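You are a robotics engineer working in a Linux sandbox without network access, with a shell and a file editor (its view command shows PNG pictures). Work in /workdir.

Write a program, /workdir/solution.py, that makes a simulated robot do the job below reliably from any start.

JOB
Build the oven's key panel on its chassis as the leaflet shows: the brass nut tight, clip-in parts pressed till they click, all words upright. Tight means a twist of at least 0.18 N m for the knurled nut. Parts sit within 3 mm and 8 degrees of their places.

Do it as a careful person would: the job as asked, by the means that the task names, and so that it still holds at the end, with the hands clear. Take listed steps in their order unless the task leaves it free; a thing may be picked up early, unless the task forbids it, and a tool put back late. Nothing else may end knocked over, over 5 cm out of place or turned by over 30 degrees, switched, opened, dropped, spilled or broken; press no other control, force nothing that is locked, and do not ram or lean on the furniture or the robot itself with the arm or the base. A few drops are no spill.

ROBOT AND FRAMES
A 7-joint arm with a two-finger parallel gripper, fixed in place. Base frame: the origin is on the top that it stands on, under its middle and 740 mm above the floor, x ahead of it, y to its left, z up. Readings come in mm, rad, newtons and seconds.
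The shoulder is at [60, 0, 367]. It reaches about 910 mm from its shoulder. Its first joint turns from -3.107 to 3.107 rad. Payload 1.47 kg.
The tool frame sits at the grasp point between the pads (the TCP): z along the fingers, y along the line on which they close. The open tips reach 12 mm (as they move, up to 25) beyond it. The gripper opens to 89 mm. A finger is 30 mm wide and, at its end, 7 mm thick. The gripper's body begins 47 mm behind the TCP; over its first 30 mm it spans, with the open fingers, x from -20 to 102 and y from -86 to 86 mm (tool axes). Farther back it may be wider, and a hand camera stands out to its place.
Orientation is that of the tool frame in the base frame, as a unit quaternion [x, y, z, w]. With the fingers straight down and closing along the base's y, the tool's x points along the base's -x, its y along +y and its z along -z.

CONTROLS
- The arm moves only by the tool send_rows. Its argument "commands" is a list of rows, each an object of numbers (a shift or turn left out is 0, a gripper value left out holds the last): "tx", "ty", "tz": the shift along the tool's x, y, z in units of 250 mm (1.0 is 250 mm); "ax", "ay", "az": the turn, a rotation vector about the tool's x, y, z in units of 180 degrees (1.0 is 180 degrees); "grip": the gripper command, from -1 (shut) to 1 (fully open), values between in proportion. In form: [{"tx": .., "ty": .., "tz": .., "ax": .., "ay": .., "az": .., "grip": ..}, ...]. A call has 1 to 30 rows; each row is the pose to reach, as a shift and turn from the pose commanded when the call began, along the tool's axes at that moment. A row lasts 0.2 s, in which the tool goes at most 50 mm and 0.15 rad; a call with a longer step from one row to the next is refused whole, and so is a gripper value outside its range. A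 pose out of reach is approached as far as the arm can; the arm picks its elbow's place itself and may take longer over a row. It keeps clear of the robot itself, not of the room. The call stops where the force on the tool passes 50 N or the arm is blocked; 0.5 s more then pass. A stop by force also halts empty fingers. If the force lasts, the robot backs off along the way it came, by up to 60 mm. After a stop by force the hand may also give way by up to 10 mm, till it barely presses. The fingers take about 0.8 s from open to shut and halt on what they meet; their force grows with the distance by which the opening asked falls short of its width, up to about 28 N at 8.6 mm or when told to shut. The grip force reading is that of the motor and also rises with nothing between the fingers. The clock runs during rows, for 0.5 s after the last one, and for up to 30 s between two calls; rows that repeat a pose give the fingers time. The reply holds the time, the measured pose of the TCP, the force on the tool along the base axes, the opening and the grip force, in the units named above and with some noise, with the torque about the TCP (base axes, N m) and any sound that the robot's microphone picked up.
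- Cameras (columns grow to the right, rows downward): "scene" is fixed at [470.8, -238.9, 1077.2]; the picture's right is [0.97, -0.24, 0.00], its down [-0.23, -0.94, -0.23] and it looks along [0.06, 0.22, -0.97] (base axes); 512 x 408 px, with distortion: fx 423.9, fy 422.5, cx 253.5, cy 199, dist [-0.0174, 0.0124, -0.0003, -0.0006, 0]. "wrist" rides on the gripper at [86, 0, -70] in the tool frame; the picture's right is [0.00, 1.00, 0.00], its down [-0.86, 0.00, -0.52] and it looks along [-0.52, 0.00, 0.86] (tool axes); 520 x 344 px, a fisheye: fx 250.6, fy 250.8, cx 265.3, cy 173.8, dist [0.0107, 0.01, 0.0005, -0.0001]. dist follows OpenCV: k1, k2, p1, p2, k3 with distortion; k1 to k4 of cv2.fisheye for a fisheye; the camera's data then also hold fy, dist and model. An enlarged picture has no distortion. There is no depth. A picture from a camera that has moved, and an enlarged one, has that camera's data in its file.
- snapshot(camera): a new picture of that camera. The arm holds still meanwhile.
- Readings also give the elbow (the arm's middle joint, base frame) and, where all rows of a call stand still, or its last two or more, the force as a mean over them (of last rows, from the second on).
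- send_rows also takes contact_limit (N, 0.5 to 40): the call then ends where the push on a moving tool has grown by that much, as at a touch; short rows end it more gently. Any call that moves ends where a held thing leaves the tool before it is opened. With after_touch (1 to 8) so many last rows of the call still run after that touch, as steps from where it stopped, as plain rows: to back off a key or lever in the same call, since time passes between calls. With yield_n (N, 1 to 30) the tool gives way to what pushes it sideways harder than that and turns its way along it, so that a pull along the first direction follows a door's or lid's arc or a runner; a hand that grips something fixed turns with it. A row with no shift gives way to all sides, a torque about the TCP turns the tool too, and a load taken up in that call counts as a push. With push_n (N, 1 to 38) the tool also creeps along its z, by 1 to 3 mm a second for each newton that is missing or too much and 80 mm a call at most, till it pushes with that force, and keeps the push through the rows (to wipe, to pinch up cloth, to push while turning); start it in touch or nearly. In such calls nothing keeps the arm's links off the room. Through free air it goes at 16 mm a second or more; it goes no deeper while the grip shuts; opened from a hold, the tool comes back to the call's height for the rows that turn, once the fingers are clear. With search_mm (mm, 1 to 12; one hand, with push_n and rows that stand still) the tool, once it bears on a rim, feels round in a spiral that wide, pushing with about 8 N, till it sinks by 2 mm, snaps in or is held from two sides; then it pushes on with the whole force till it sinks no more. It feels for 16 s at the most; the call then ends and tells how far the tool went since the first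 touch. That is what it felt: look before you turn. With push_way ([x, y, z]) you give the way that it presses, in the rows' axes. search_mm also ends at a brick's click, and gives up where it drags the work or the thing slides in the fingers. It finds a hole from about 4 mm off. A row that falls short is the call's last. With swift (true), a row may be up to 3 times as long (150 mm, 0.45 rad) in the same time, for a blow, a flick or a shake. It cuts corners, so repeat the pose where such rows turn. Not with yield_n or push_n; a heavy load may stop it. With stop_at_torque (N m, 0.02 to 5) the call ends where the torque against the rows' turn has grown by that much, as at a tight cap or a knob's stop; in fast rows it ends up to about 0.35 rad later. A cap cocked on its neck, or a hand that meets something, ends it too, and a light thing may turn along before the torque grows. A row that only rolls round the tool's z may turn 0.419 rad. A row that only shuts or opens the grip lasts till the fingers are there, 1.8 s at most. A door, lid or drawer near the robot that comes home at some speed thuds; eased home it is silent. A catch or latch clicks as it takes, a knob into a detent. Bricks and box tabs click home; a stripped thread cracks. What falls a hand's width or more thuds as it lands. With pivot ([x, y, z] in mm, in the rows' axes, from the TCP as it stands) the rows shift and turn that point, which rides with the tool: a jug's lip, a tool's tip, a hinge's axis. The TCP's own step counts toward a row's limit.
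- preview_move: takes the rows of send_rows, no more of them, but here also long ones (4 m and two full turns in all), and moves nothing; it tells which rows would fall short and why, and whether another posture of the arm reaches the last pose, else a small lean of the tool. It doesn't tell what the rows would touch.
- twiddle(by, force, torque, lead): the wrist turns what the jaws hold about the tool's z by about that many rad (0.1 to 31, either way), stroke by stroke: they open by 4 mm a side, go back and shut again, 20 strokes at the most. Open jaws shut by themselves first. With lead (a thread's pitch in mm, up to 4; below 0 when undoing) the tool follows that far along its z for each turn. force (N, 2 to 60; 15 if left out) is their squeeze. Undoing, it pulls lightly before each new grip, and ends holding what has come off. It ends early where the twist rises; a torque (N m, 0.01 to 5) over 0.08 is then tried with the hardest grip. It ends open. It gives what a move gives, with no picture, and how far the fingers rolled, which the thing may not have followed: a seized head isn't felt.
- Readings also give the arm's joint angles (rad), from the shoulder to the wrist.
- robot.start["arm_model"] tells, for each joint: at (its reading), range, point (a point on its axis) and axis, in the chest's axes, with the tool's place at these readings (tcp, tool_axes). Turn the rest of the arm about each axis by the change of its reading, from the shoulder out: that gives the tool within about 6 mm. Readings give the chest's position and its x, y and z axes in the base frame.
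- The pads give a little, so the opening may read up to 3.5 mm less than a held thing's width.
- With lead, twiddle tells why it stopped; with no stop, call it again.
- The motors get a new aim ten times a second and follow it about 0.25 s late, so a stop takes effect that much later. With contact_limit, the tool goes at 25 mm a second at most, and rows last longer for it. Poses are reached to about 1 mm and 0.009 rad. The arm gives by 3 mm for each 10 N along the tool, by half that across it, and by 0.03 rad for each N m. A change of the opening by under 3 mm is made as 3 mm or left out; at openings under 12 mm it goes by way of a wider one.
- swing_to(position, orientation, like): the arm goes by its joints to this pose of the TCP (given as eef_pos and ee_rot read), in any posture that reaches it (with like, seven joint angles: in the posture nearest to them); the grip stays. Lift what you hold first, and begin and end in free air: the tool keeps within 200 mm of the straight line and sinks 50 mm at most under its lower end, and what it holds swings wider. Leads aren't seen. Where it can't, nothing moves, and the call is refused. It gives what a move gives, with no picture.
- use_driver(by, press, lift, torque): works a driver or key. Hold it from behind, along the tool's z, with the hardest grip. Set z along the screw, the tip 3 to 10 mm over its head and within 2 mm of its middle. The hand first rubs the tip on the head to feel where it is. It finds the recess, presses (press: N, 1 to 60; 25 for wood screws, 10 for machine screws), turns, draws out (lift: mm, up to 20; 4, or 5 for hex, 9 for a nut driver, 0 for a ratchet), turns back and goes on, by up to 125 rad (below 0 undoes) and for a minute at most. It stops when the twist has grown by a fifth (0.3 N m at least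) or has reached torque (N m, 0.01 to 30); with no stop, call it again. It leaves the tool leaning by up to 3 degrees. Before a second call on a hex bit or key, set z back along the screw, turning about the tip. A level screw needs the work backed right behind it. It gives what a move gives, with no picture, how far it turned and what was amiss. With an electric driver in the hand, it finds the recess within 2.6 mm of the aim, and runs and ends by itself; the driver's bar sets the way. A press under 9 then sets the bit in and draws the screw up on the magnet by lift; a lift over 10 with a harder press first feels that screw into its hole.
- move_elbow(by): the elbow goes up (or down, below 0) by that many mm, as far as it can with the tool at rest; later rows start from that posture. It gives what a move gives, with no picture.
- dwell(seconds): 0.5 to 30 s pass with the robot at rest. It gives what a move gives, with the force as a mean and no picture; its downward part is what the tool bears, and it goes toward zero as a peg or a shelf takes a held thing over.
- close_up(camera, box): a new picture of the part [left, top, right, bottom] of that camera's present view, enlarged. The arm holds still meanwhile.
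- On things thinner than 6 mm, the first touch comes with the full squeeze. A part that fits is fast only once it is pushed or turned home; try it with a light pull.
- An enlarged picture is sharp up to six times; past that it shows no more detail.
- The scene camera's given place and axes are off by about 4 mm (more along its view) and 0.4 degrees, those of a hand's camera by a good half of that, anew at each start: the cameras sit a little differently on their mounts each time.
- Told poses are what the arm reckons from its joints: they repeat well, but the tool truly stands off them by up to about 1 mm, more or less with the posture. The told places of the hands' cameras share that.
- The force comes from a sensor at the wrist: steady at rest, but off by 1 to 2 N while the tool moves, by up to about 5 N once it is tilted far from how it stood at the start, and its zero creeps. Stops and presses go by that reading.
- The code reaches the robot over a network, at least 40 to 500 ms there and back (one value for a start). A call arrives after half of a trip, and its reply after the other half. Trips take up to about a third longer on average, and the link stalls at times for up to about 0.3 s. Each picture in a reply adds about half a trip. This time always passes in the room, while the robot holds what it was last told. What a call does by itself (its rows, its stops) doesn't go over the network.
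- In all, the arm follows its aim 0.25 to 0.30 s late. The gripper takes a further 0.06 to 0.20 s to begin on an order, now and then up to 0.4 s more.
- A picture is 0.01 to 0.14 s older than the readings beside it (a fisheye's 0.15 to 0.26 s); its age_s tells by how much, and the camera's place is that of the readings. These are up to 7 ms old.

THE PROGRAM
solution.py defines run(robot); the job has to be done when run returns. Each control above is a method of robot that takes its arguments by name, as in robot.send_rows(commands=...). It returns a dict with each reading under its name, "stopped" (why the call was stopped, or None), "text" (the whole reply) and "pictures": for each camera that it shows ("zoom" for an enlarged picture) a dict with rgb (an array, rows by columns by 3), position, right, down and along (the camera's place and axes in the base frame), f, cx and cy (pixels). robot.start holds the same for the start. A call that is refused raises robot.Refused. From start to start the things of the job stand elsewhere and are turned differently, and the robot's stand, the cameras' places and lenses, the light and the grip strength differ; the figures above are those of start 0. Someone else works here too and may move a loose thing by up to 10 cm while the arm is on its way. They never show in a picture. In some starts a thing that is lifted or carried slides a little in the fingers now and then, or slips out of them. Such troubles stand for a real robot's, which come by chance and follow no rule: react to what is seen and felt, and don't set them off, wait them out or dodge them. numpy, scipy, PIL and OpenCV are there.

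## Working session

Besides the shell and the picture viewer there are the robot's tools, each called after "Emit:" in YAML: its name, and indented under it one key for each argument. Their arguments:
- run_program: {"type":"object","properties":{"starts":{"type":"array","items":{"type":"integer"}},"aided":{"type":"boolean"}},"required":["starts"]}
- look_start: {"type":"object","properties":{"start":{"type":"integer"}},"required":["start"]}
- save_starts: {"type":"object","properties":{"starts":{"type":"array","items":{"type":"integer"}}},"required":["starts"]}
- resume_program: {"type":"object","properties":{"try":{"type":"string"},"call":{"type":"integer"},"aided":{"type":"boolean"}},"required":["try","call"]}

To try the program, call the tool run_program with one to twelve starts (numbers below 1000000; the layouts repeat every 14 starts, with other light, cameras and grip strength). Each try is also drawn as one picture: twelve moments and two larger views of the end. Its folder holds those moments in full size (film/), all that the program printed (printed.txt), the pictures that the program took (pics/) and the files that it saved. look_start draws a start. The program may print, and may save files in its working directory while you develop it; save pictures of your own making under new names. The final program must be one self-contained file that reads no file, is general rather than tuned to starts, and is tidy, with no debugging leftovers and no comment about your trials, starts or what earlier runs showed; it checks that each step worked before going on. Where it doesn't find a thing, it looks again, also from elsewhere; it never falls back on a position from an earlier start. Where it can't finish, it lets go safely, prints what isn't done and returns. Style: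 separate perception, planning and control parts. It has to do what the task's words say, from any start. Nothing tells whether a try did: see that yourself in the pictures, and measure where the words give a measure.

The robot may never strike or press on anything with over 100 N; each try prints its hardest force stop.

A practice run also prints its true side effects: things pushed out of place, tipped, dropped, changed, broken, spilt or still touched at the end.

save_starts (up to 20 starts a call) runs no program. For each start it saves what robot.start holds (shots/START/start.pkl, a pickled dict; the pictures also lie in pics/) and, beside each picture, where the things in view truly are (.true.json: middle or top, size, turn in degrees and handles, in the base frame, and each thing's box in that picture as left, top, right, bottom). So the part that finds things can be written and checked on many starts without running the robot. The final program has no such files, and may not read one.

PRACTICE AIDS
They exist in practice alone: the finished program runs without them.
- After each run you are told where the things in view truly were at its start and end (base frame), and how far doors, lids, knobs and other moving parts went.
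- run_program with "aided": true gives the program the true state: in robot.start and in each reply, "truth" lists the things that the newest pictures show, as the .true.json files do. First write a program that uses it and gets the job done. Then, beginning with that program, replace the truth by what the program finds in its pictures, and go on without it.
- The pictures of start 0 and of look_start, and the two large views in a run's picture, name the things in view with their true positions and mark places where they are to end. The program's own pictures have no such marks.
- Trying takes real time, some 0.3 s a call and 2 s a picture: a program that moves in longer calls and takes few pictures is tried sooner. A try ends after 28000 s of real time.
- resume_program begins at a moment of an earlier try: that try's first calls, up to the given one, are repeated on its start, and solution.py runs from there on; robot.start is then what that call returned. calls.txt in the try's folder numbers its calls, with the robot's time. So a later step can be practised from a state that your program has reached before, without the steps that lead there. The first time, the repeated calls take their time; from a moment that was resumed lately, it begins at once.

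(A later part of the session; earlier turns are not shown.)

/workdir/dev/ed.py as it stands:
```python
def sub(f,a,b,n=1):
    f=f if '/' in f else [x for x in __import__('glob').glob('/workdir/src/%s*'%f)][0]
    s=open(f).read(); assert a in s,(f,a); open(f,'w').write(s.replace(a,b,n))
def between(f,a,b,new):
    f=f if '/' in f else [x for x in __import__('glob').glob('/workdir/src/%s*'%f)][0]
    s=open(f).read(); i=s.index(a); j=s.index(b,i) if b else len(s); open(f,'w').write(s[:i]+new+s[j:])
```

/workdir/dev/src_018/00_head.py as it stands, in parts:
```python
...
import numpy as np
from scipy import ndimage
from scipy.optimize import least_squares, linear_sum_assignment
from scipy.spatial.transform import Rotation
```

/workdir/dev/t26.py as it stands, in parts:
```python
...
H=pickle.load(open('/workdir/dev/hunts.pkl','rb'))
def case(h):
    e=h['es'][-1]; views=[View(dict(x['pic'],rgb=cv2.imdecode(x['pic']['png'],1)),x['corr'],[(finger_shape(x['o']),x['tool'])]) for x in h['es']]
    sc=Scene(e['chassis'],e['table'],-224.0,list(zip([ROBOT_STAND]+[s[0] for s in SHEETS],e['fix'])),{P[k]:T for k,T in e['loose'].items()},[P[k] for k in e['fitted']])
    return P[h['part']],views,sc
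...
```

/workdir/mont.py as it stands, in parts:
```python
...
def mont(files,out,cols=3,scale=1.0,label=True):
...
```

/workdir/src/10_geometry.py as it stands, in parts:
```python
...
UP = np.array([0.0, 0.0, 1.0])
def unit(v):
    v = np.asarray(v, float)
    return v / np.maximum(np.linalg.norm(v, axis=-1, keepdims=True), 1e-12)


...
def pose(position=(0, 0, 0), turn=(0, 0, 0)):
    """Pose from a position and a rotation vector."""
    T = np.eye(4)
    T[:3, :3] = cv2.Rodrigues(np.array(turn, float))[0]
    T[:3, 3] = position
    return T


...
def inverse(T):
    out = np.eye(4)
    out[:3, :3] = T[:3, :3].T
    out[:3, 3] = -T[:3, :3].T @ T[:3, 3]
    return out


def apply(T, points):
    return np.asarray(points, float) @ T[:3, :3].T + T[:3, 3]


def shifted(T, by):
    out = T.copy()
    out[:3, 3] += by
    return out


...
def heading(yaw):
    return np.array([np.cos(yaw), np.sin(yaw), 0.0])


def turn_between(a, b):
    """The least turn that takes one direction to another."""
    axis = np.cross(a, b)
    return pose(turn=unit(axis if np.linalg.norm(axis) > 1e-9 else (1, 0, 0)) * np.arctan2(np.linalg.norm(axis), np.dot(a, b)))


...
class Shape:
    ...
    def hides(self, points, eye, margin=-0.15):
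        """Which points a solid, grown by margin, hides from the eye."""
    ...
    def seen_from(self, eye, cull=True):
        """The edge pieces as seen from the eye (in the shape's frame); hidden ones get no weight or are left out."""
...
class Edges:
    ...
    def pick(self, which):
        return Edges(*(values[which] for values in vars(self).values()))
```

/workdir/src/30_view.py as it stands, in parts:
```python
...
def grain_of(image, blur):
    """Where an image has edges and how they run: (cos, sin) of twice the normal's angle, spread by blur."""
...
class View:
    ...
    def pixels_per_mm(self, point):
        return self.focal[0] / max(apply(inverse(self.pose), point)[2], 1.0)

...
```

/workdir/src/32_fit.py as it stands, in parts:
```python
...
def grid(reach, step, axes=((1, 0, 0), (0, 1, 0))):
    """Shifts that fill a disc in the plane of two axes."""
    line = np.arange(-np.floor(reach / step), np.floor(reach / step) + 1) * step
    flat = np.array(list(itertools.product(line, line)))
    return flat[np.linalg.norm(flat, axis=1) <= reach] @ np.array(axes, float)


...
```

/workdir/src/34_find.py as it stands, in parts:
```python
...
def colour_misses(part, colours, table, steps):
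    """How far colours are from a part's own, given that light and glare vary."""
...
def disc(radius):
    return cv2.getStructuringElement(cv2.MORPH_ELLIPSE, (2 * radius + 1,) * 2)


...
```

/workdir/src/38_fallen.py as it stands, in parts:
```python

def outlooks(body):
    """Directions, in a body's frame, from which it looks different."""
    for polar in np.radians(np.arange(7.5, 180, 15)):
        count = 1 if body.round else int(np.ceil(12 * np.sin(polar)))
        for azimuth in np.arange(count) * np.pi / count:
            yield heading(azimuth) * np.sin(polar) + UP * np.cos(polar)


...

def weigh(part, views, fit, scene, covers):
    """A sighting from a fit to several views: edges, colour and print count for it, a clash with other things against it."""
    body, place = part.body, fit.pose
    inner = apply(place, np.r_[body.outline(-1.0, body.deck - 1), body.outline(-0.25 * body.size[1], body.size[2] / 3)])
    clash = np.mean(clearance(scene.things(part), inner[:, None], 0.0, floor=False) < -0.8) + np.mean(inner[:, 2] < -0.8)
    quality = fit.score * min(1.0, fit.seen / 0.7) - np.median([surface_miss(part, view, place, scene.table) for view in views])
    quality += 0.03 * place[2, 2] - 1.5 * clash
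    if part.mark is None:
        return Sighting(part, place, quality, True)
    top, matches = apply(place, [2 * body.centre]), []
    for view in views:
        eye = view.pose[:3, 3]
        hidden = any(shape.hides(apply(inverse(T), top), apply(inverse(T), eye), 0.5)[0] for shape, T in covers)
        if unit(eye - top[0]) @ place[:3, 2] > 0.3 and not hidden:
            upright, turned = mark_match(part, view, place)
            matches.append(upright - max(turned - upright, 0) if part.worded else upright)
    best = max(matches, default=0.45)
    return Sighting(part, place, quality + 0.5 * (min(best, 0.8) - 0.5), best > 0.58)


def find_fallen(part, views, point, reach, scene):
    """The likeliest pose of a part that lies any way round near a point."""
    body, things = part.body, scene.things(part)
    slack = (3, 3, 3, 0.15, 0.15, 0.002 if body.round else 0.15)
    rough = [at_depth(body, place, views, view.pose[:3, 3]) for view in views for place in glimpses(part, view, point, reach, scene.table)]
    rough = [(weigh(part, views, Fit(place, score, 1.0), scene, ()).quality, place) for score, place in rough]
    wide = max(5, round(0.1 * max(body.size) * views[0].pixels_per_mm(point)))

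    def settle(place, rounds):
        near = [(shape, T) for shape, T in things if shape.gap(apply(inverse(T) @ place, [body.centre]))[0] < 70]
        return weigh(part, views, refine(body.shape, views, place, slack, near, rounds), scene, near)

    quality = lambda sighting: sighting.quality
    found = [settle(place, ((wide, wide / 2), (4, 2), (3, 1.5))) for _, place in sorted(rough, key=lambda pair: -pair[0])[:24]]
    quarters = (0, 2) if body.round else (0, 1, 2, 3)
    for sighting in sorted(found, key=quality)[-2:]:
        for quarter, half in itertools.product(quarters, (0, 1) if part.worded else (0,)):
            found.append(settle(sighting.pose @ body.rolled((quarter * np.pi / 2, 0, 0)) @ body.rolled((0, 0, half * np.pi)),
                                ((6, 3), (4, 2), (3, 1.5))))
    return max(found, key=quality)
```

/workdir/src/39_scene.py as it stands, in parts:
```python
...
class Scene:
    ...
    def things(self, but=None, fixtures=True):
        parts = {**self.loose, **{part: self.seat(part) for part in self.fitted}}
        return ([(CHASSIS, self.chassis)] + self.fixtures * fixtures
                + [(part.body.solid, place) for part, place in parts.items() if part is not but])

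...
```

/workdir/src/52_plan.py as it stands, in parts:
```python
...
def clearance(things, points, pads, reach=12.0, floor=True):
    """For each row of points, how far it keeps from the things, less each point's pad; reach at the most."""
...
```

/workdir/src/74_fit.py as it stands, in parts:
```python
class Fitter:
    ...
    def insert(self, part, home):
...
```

View /workdir/v/a.png

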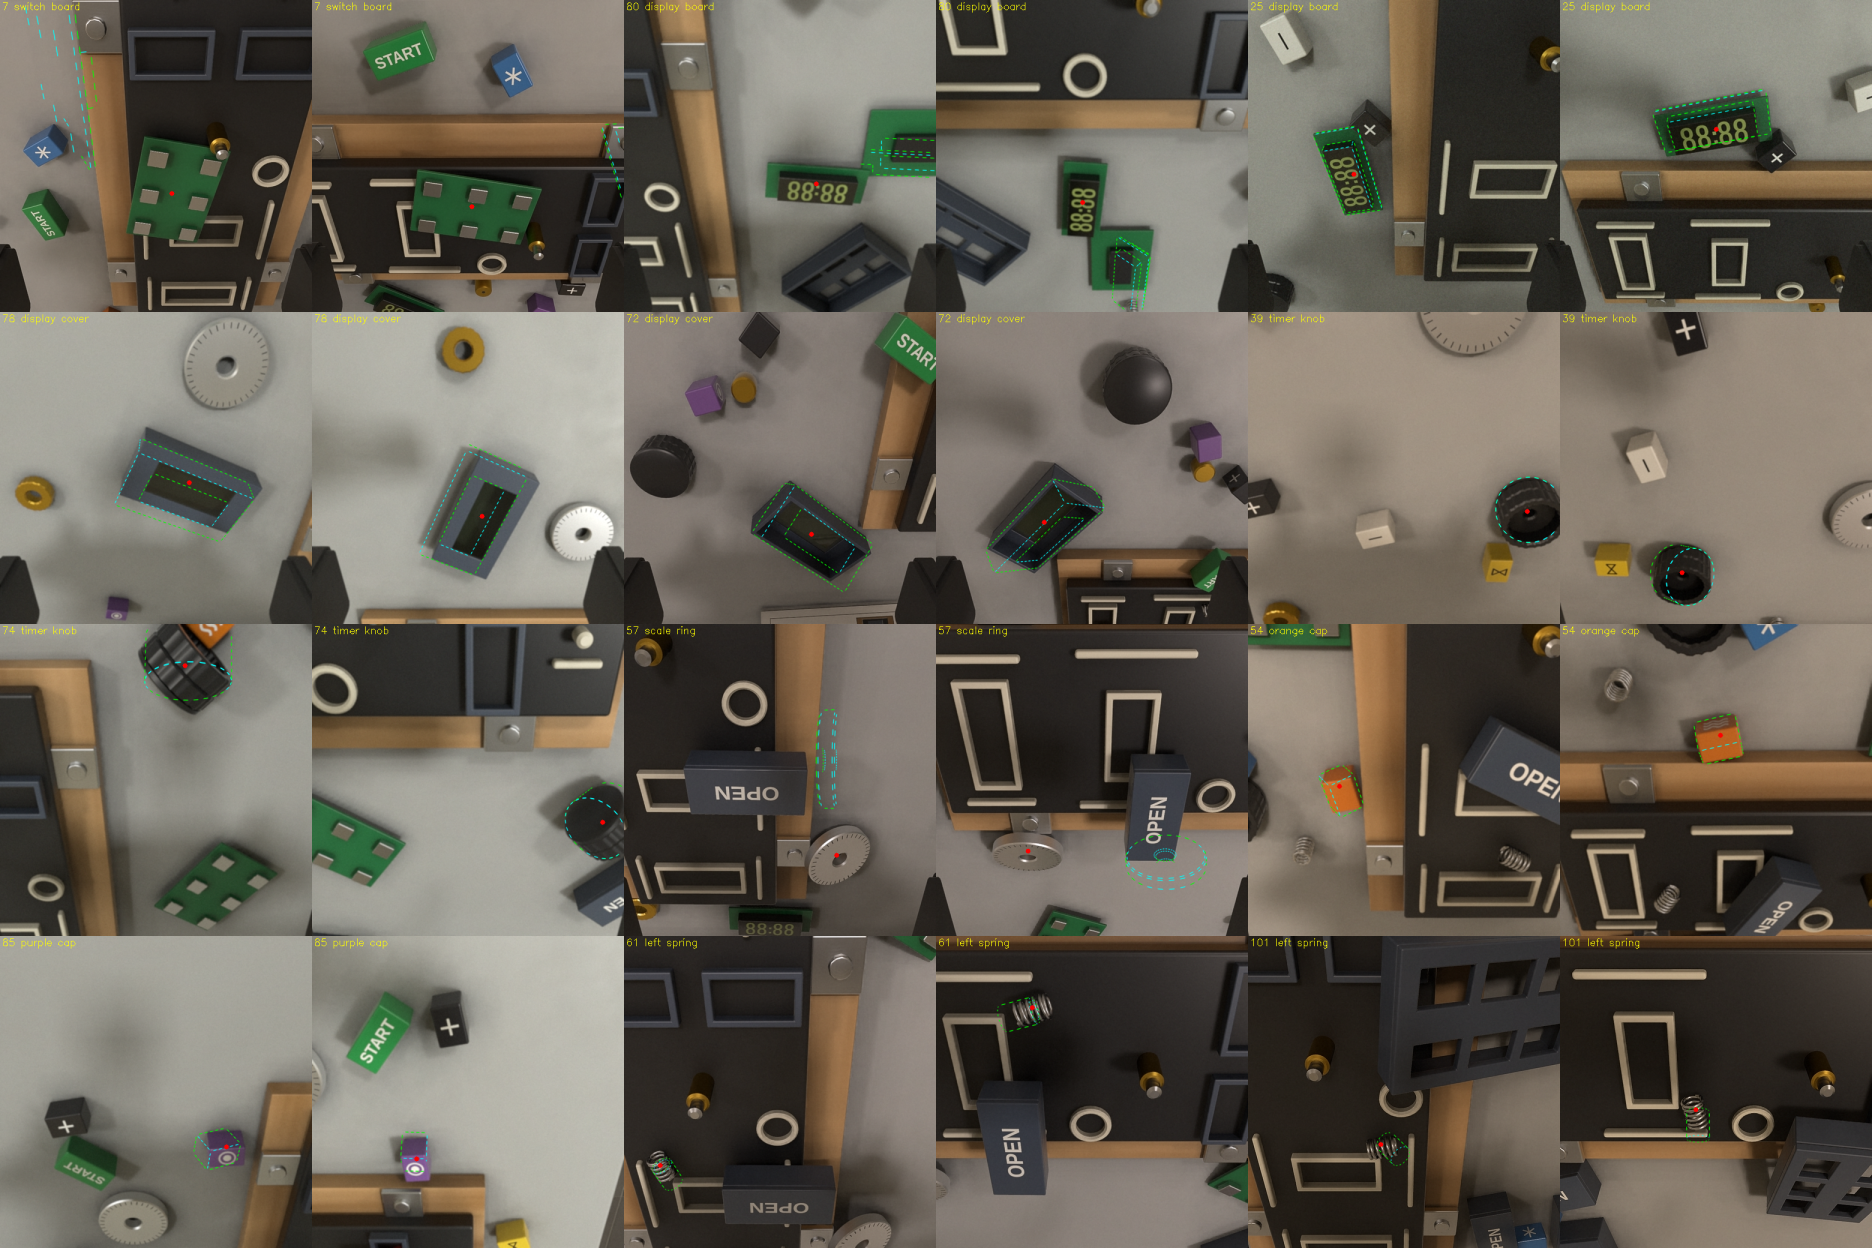

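```bash
cd /workdir && cp src/38_fallen.py dev/38_old.py && python3 - <<'E'
import sys; sys.path.insert(0,'dev')
from ed import *
sub('00','from scipy import ndimage\nfrom scipy.optimize import least_squares, linear_sum_assignment\n','from scipy import ndimage, sparse\n')
between('38','def outlooks(body):','def weigh(','''def strangeness(part, view, point, table):
    """For each pixel, from 0 to 1, how unlike the part's surface it is."""
    scale = view.pixels_per_mm(point)
    if part.body.coiled:
        grey = view.shade.mean(2)
        detail = cv2.GaussianBlur(grey, (0, 0), max(0.25 * scale, 0.7)) - cv2.GaussianBlur(grey, (0, 0), 0.8 * scale)
        glint = cv2.morphologyEx(np.abs(detail), cv2.MORPH_CLOSE, disc(round(0.7 * scale)))
        return 1 - np.clip(cv2.morphologyEx(glint, cv2.MORPH_OPEN, disc(round(2.5 * scale))) / 0.35, 0, 1)
    small = cv2.resize(view.rgb, None, fx=0.5, fy=0.5, interpolation=cv2.INTER_AREA)
    miss = np.clip((colour_misses(part, small, table, 12) - 0.1) / 0.35, 0, 1)
    return cv2.resize(np.float32(miss), tuple(view.size))


def directions(step, turn):
    """Unit vectors about a step apart, over the azimuths up to a turn; the axes are among them."""
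    for polar in np.linspace(0, np.pi, 2 * round(np.pi / 2 / step) + 1):
        count = max(4 * round(turn * np.sin(polar) / step / 4), 1)
        yield from (heading(turn * k / count) * np.sin(polar) + UP * np.cos(polar) for k in range(count))


@lru_cache(maxsize=None)
def outlooks(body, count=44):
    """Directions in a body's frame, and for each its edges as seen from there: points, spans, outward normals, shares."""
    towards, tables = np.array(list(directions(0.26, 2 * np.pi))), []
    for toward in towards:
        edges = body.shape.seen_from(body.centre + 220 * unit(toward + 0.01))
        share = np.cumsum(edges.weight * np.linalg.norm(edges.span, axis=1))
        edges = edges.pick(np.searchsorted(share, share[-1] * (np.arange(count) + 0.5) / count))
        rim = edges.outline & ~body.solid.hides(edges.points + 1.5 * edges.out - 100 * toward, body.centre + 1e4 * toward)
        tables.append(np.c_[edges.points - body.centre, edges.span, edges.out, rim / max(rim.sum(), 1)])
    return towards, np.array(tables)


@lru_cache(maxsize=None)
def turns_of(body):
    """Rotations spread over all the ways in which a body can lie."""
    spin = 2 * np.pi / max(24, 2 * round(max(body.size) / 4))
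    tilts = [turn_between(up, UP) for up in directions(0.26, 0.0 if body.round else np.pi)]
    return np.array([(pose(turn=(0, 0, yaw)) @ tilt)[:3, :3] for tilt in tilts for yaw in np.arange(0, 2 * np.pi, spin)])


def lookalikes(body, view, strange, centres, step, bins=12):
    """How like the body a view is for each of its turns and about each of some nearby centres: (scores, column of each centre)."""
    middle, eye = centres.mean(0), view.pose[:3, 3]
    distance, plane = np.linalg.norm(eye - middle), shifted(turn_between(UP, unit(eye - middle)), middle)
    cells = lambda points: np.round(points[..., :2] * distance / (distance - points[..., 2:]) / step).astype(int)
    spots, columns = np.unique(cells(apply(inverse(plane), centres)), axis=0, return_inverse=True)
    half = int(0.62 * np.linalg.norm(body.size) / step) + 3
    line = np.arange(-np.abs(spots).max() - half, np.abs(spots).max() + half + 0.6, 0.5) * step
    flat, shown = view.flat(plane, line, line, cv2.GaussianBlur(np.dstack([view.shade, strange]), (0, 0), 0.2 * step * view.pixels_per_mm(middle)))
    grain = grain_of(flat[..., :3], 1.3) * shown[..., None]
    layers = [np.maximum(grain @ np.float32([np.cos(twice), np.sin(twice)]), 0) for twice in np.arange(bins) * 2 * np.pi / bins]
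    layers = np.dstack(layers + [np.where(shown, flat[..., 3], 0.7)])[::2, ::2]
    turns, (towards, tables) = plane[:3, :3].T @ turns_of(body), outlooks(body)
    table = tables[np.argmax(turns[:, 2] @ towards.T, axis=1)]
    points, spans, outs = (table[..., k:k + 3] @ turns.transpose(0, 2, 1) for k in (0, 3, 6))
    normals = np.round(np.arctan2(spans[..., 0], -spans[..., 1]) / np.pi * bins).astype(int) % bins
    index = lambda points, layer: (cells(points) @ (1, len(layers))) * (bins + 1) + layer
    places = np.c_[index(points, normals), index(points + 1.3 * step * outs, bins), index(points - 1.3 * step * outs, bins)]
    weights = np.c_[np.full(normals.shape, 1 / normals.shape[1]), 0.3 * table[..., 9], -0.6 * table[..., 9]]
    used, places = np.unique(places, return_inverse=True)
    templates = sparse.csr_matrix((np.float32(weights.ravel()), places.ravel(), np.arange(len(turns) + 1) * weights.shape[1]))
    origins = ((spots + np.abs(spots).max() + half) @ (1, len(layers))) * (bins + 1)
    return templates @ np.float32(layers).ravel()[used[:, None] + origins], columns.ravel()


def glimpses(part, views, point, reach, scene, each=5):
    """Poses in which a part may lie near a point, each with how well all the views bear it out."""
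    body, turns, tile = part.body, turns_of(part.body), 52
    step, strange = max(1.3, max(body.size) / 26), [strangeness(part, view, point, scene.table) for view in views]
    if body.round:
        heights = body.size[0] / 2 * np.hypot(turns[:, 2, 0], turns[:, 2, 1]) + body.size[2] / 2 * np.abs(turns[:, 2, 2])
    else:
        heights = np.abs(turns[:, 2]) @ body.size / 2
    level = np.abs(turns[:, 2]).max(1) > 0.999
    line = np.arange(-tile / 2, tile / 2, step)
    for middle in point * (1, 1, 0) + grid(reach + 0.3 * tile, tile):
        centres = middle + np.array(list(itertools.product(line, line, np.arange(heights.min(), 62, step))))
        gaps = clearance(scene.things(part), centres[:, None], 0.0, reach=60.0, floor=False)
        centres = centres[(gaps > 0.6 * heights.min()) & (np.minimum(gaps, centres[:, 2]) < heights.max() + step)]
        if len(centres) < 9:
            continue
        seen = [lookalikes(body, view, image, centres, step) for view, image in zip(views, strange)]
        likely = np.argsort(-sum(scores.max(0)[columns] for scores, columns in seen))[:400]
        joint = sum(scores[:, columns[likely]] for scores, columns in seen) / len(views)
        lift = centres[likely, 2] - heights[:, None]
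        joint += 0.04 * (level[:, None] & (np.abs(lift) < step)) - (lift < -step)
        for _ in range(each):
            row, column = np.unravel_index(np.argmax(joint), joint.shape)
            place = pose(centres[likely[column]], Rotation.from_matrix(turns[row]).as_rotvec()) @ pose(-body.centre)
            yield joint[row, column], place
            alike = np.einsum("nij,ij->n", turns, turns[row]) > 1 + 2 * np.cos(0.3)
            joint[np.ix_(alike, np.linalg.norm(centres[likely] - centres[likely[column]], axis=1) < 2.1 * step)] = -1


''')
between('38','    rough = [at_depth','    wide = ','''    rough = sorted(glimpses(part, views, point, reach, scene), key=lambda pair: -pair[0])
''')
sub('38',"for _, place in sorted(rough, key=lambda pair: -pair[0])[:24]]","for _, place in rough[:16]]")
sub('38',"wide = max(5, round(0.1 * max(body.size) * views[0].pixels_per_mm(point)))","wide = max(5, round(0.06 * max(body.size) * views[0].pixels_per_mm(point)))")
E
cat > dev/t28.py <<'E'
exec(open('/workdir/dev/t26.py').read().split("if __name__=='__main__':\n  out")[0])
ims=[]
for k in map(int,sys.argv[1].split(',')):
    h=H[k]; part,views,sc=case(h); v=views[1]
    ims+=[v.rgb[:,:,::-1].astype('u1'),np.dstack([(255*strangeness(part,v,h['point'],sc.table)).astype('u1')]*3)]
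mont(ims,'v/a.png',6,0.5)
E
python3 dev/t28.py 7,80,25,78,68,39,57,54,61,101,87,16,63,65,89
```

```text
(no output)
```

View /workdir/v/a.png

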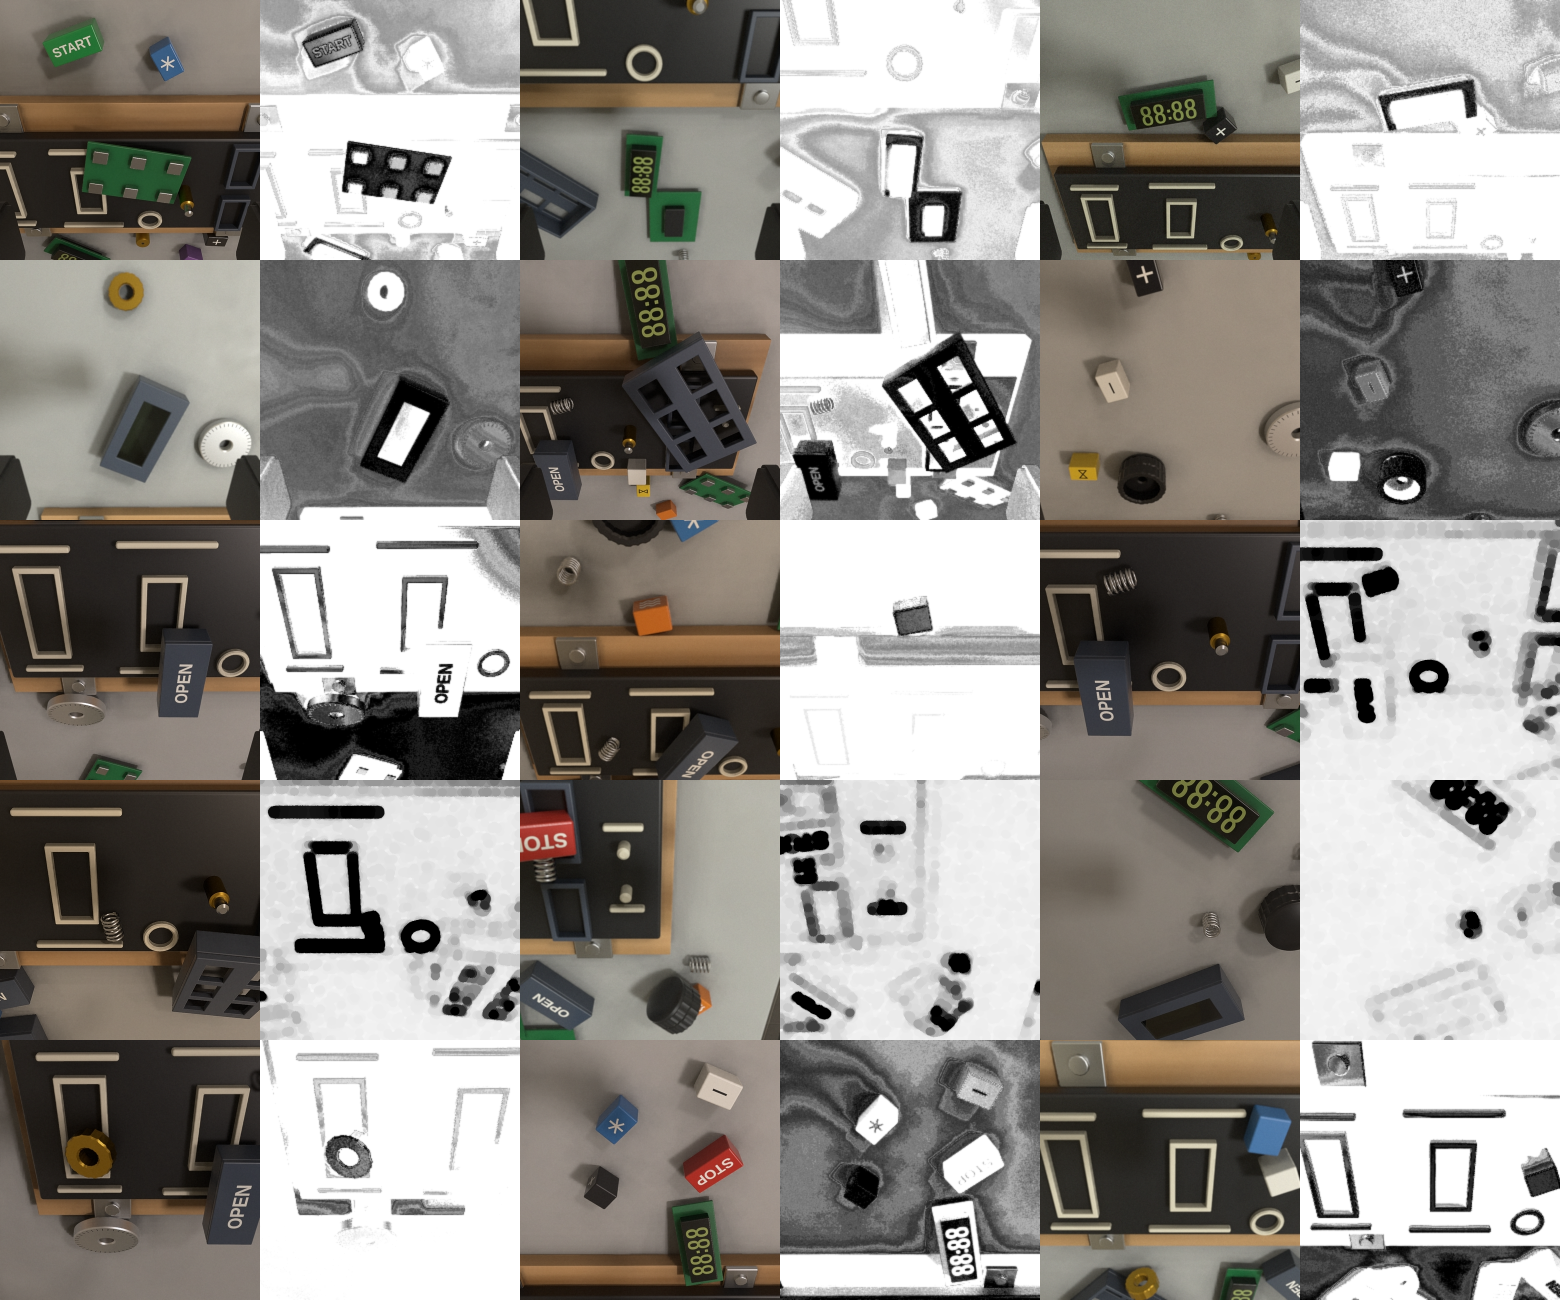

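```bash
cd /workdir; ls; wc -l src/*; cat mk.sh
```

```text
__pycache__
dev
lm.py
mk.sh
mont.py
pics
runs
shots
solution.py
src
start0
tr.sh
v
    15 src/00_head.py
   251 src/10_geometry.py
   267 src/20_product.py
   102 src/30_view.py
   106 src/32_fit.py
   196 src/34_find.py
    41 src/36_track.py
   136 src/38_fallen.py
    42 src/39_scene.py
    79 src/50_kinematics.py
   335 src/52_plan.py
   140 src/70_arm.py
   130 src/72_survey.py
   304 src/74_fit.py
  2144 total
#!/bin/bash
# mk.sh            -> clean solution.py
# mk.sh hooks      -> with tracing
# mk.sh EXPERIMENT -> with tracing and dev/EXPERIMENT.py (defines experiment(robot))
cd /workdir
if [ -z "$1" ]; then cat src/*.py > solution.py
elif [ "$1" = hooks ]; then cat src/*.py dev/hooks.py > solution.py
else cat src/*.py dev/hooks.py dev/$1.py > solution.py; fi
python3 -m py_compile solution.py
```

```bash
cd /workdir; cat src/38_fallen.py
```

```text
def strangeness(part, view, point, table):
    """For each pixel, from 0 to 1, how unlike the part's surface it is."""
    scale = view.pixels_per_mm(point)
    if part.body.coiled:
        grey = view.shade.mean(2)
        detail = cv2.GaussianBlur(grey, (0, 0), max(0.25 * scale, 0.7)) - cv2.GaussianBlur(grey, (0, 0), 0.8 * scale)
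        glint = cv2.morphologyEx(np.abs(detail), cv2.MORPH_CLOSE, disc(round(0.7 * scale)))
        return 1 - np.clip(cv2.morphologyEx(glint, cv2.MORPH_OPEN, disc(round(2.5 * scale))) / 0.35, 0, 1)
    small = cv2.resize(view.rgb, None, fx=0.5, fy=0.5, interpolation=cv2.INTER_AREA)
    miss = np.clip((colour_misses(part, small, table, 12) - 0.1) / 0.35, 0, 1)
    return cv2.resize(np.float32(miss), tuple(view.size))


def directions(step, turn):
    """Unit vectors about a step apart, over the azimuths up to a turn; the axes are among them."""
    for polar in np.linspace(0, np.pi, 2 * round(np.pi / 2 / step) + 1):
        count = max(4 * round(turn * np.sin(polar) / step / 4), 1)
        yield from (heading(turn * k / count) * np.sin(polar) + UP * np.cos(polar) for k in range(count))


@lru_cache(maxsize=None)
def outlooks(body, count=44):
    """Directions in a body's frame, and for each its edges as seen from there: points, spans, outward normals, shares."""
    towards, tables = np.array(list(directions(0.26, 2 * np.pi))), []
    for toward in towards:
        edges = body.shape.seen_from(body.centre + 220 * unit(toward + 0.01))
        share = np.cumsum(edges.weight * np.linalg.norm(edges.span, axis=1))
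        edges = edges.pick(np.searchsorted(share, share[-1] * (np.arange(count) + 0.5) / count))
        rim = edges.outline & ~body.solid.hides(edges.points + 1.5 * edges.out - 100 * toward, body.centre + 1e4 * toward)
        tables.append(np.c_[edges.points - body.centre, edges.span, edges.out, rim / max(rim.sum(), 1)])
    return towards, np.array(tables)


@lru_cache(maxsize=None)
def turns_of(body):
    """Rotations spread over all the ways in which a body can lie."""
    spin = 2 * np.pi / max(24, 2 * round(max(body.size) / 4))
    tilts = [turn_between(up, UP) for up in directions(0.26, 0.0 if body.round else np.pi)]
    return np.array([(pose(turn=(0, 0, yaw)) @ tilt)[:3, :3] for tilt in tilts for yaw in np.arange(0, 2 * np.pi, spin)])


def lookalikes(body, view, strange, centres, step, bins=12):
    """How like the body a view is for each of its turns and about each of some nearby centres: (scores, column of each centre)."""
    middle, eye = centres.mean(0), view.pose[:3, 3]
    distance, plane = np.linalg.norm(eye - middle), shifted(turn_between(UP, unit(eye - middle)), middle)
    cells = lambda points: np.round(points[..., :2] * distance / (distance - points[..., 2:]) / step).astype(int)
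    spots, columns = np.unique(cells(apply(inverse(plane), centres)), axis=0, return_inverse=True)
    half = int(0.62 * np.linalg.norm(body.size) / step) + 3
    line = np.arange(-np.abs(spots).max() - half, np.abs(spots).max() + half + 0.6, 0.5) * step
    flat, shown = view.flat(plane, line, line, cv2.GaussianBlur(np.dstack([view.shade, strange]), (0, 0), 0.2 * step * view.pixels_per_mm(middle)))
    grain = grain_of(flat[..., :3], 1.3) * shown[..., None]
    layers = [np.maximum(grain @ np.float32([np.cos(twice), np.sin(twice)]), 0) for twice in np.arange(bins) * 2 * np.pi / bins]
    layers = np.dstack(layers + [np.where(shown, flat[..., 3], 0.7)])[::2, ::2]
    turns, (towards, tables) = plane[:3, :3].T @ turns_of(body), outlooks(body)
    table = tables[np.argmax(turns[:, 2] @ towards.T, axis=1)]
    points, spans, outs = (table[..., k:k + 3] @ turns.transpose(0, 2, 1) for k in (0, 3, 6))
    normals = np.round(np.arctan2(spans[..., 0], -spans[..., 1]) / np.pi * bins).astype(int) % bins
    index = lambda points, layer: (cells(points) @ (1, len(layers))) * (bins + 1) + layer
    places = np.c_[index(points, normals), index(points + 1.3 * step * outs, bins), index(points - 1.3 * step * outs, bins)]
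    weights = np.c_[np.full(normals.shape, 1 / normals.shape[1]), 0.3 * table[..., 9], -0.6 * table[..., 9]]
    used, places = np.unique(places, return_inverse=True)
    templates = sparse.csr_matrix((np.float32(weights.ravel()), places.ravel(), np.arange(len(turns) + 1) * weights.shape[1]))
    origins = ((spots + np.abs(spots).max() + half) @ (1, len(layers))) * (bins + 1)
    return templates @ np.float32(layers).ravel()[used[:, None] + origins], columns.ravel()


def glimpses(part, views, point, reach, scene, each=5):
    """Poses in which a part may lie near a point, each with how well all the views bear it out."""
    body, turns, tile = part.body, turns_of(part.body), 52
    step, strange = max(1.3, max(body.size) / 26), [strangeness(part, view, point, scene.table) for view in views]
    if body.round:
        heights = body.size[0] / 2 * np.hypot(turns[:, 2, 0], turns[:, 2, 1]) + body.size[2] / 2 * np.abs(turns[:, 2, 2])
    else:
        heights = np.abs(turns[:, 2]) @ body.size / 2
    level = np.abs(turns[:, 2]).max(1) > 0.999
    line = np.arange(-tile / 2, tile / 2, step)
    for middle in point * (1, 1, 0) + grid(reach + 0.3 * tile, tile):
        centres = middle + np.array(list(itertools.product(line, line, np.arange(heights.min(), 62, step))))
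        gaps = clearance(scene.things(part), centres[:, None], 0.0, reach=60.0, floor=False)
        centres = centres[(gaps > 0.6 * heights.min()) & (np.minimum(gaps, centres[:, 2]) < heights.max() + step)]
        if len(centres) < 9:
            continue
        seen = [lookalikes(body, view, image, centres, step) for view, image in zip(views, strange)]
        likely = np.argsort(-sum(scores.max(0)[columns] for scores, columns in seen))[:400]
        joint = sum(scores[:, columns[likely]] for scores, columns in seen) / len(views)
        lift = centres[likely, 2] - heights[:, None]
        joint += 0.04 * (level[:, None] & (np.abs(lift) < step)) - (lift < -step)
        for _ in range(each):
            row, column = np.unravel_index(np.argmax(joint), joint.shape)
            place = pose(centres[likely[column]], Rotation.from_matrix(turns[row]).as_rotvec()) @ pose(-body.centre)
            yield joint[row, column], place
            alike = np.einsum("nij,ij->n", turns, turns[row]) > 1 + 2 * np.cos(0.3)
            joint[np.ix_(alike, np.linalg.norm(centres[likely] - centres[likely[column]], axis=1) < 2.1 * step)] = -1


def weigh(part, views, fit, scene, covers):
    """A sighting from a fit to several views: edges, colour and print count for it, a clash with other things against it."""
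    body, place = part.body, fit.pose
    inner = apply(place, np.r_[body.outline(-1.0, body.deck - 1), body.outline(-0.25 * body.size[1], body.size[2] / 3)])
    clash = np.mean(clearance(scene.things(part), inner[:, None], 0.0, floor=False) < -0.8) + np.mean(inner[:, 2] < -0.8)
    quality = fit.score * min(1.0, fit.seen / 0.7) - np.median([surface_miss(part, view, place, scene.table) for view in views])
    quality += 0.03 * place[2, 2] - 1.5 * clash
    if part.mark is None:
        return Sighting(part, place, quality, True)
    top, matches = apply(place, [2 * body.centre]), []
    for view in views:
        eye = view.pose[:3, 3]
        hidden = any(shape.hides(apply(inverse(T), top), apply(inverse(T), eye), 0.5)[0] for shape, T in covers)
        if unit(eye - top[0]) @ place[:3, 2] > 0.3 and not hidden:
            upright, turned = mark_match(part, view, place)
            matches.append(upright - max(turned - upright, 0) if part.worded else upright)
    best = max(matches, default=0.45)
    return Sighting(part, place, quality + 0.5 * (min(best, 0.8) - 0.5), best > 0.58)


def find_fallen(part, views, point, reach, scene):
    """The likeliest pose of a part that lies any way round near a point."""
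    body, things = part.body, scene.things(part)
    slack = (3, 3, 3, 0.15, 0.15, 0.002 if body.round else 0.15)
    rough = sorted(glimpses(part, views, point, reach, scene), key=lambda pair: -pair[0])
    wide = max(5, round(0.06 * max(body.size) * views[0].pixels_per_mm(point)))

    def settle(place, rounds):
        near = [(shape, T) for shape, T in things if shape.gap(apply(inverse(T) @ place, [body.centre]))[0] < 70]
        return weigh(part, views, refine(body.shape, views, place, slack, near, rounds), scene, near)

    quality = lambda sighting: sighting.quality
    found = [settle(place, ((wide, wide / 2), (4, 2), (3, 1.5))) for _, place in rough[:16]]
    quarters = (0, 2) if body.round else (0, 1, 2, 3)
    for sighting in sorted(found, key=quality)[-2:]:
        for quarter, half in itertools.product(quarters, (0, 1) if part.worded else (0,)):
            found.append(settle(sighting.pose @ body.rolled((quarter * np.pi / 2, 0, 0)) @ body.rolled((0, 0, half * np.pi)),
                                ((6, 3), (4, 2), (3, 1.5))))
    return max(found, key=quality)
```

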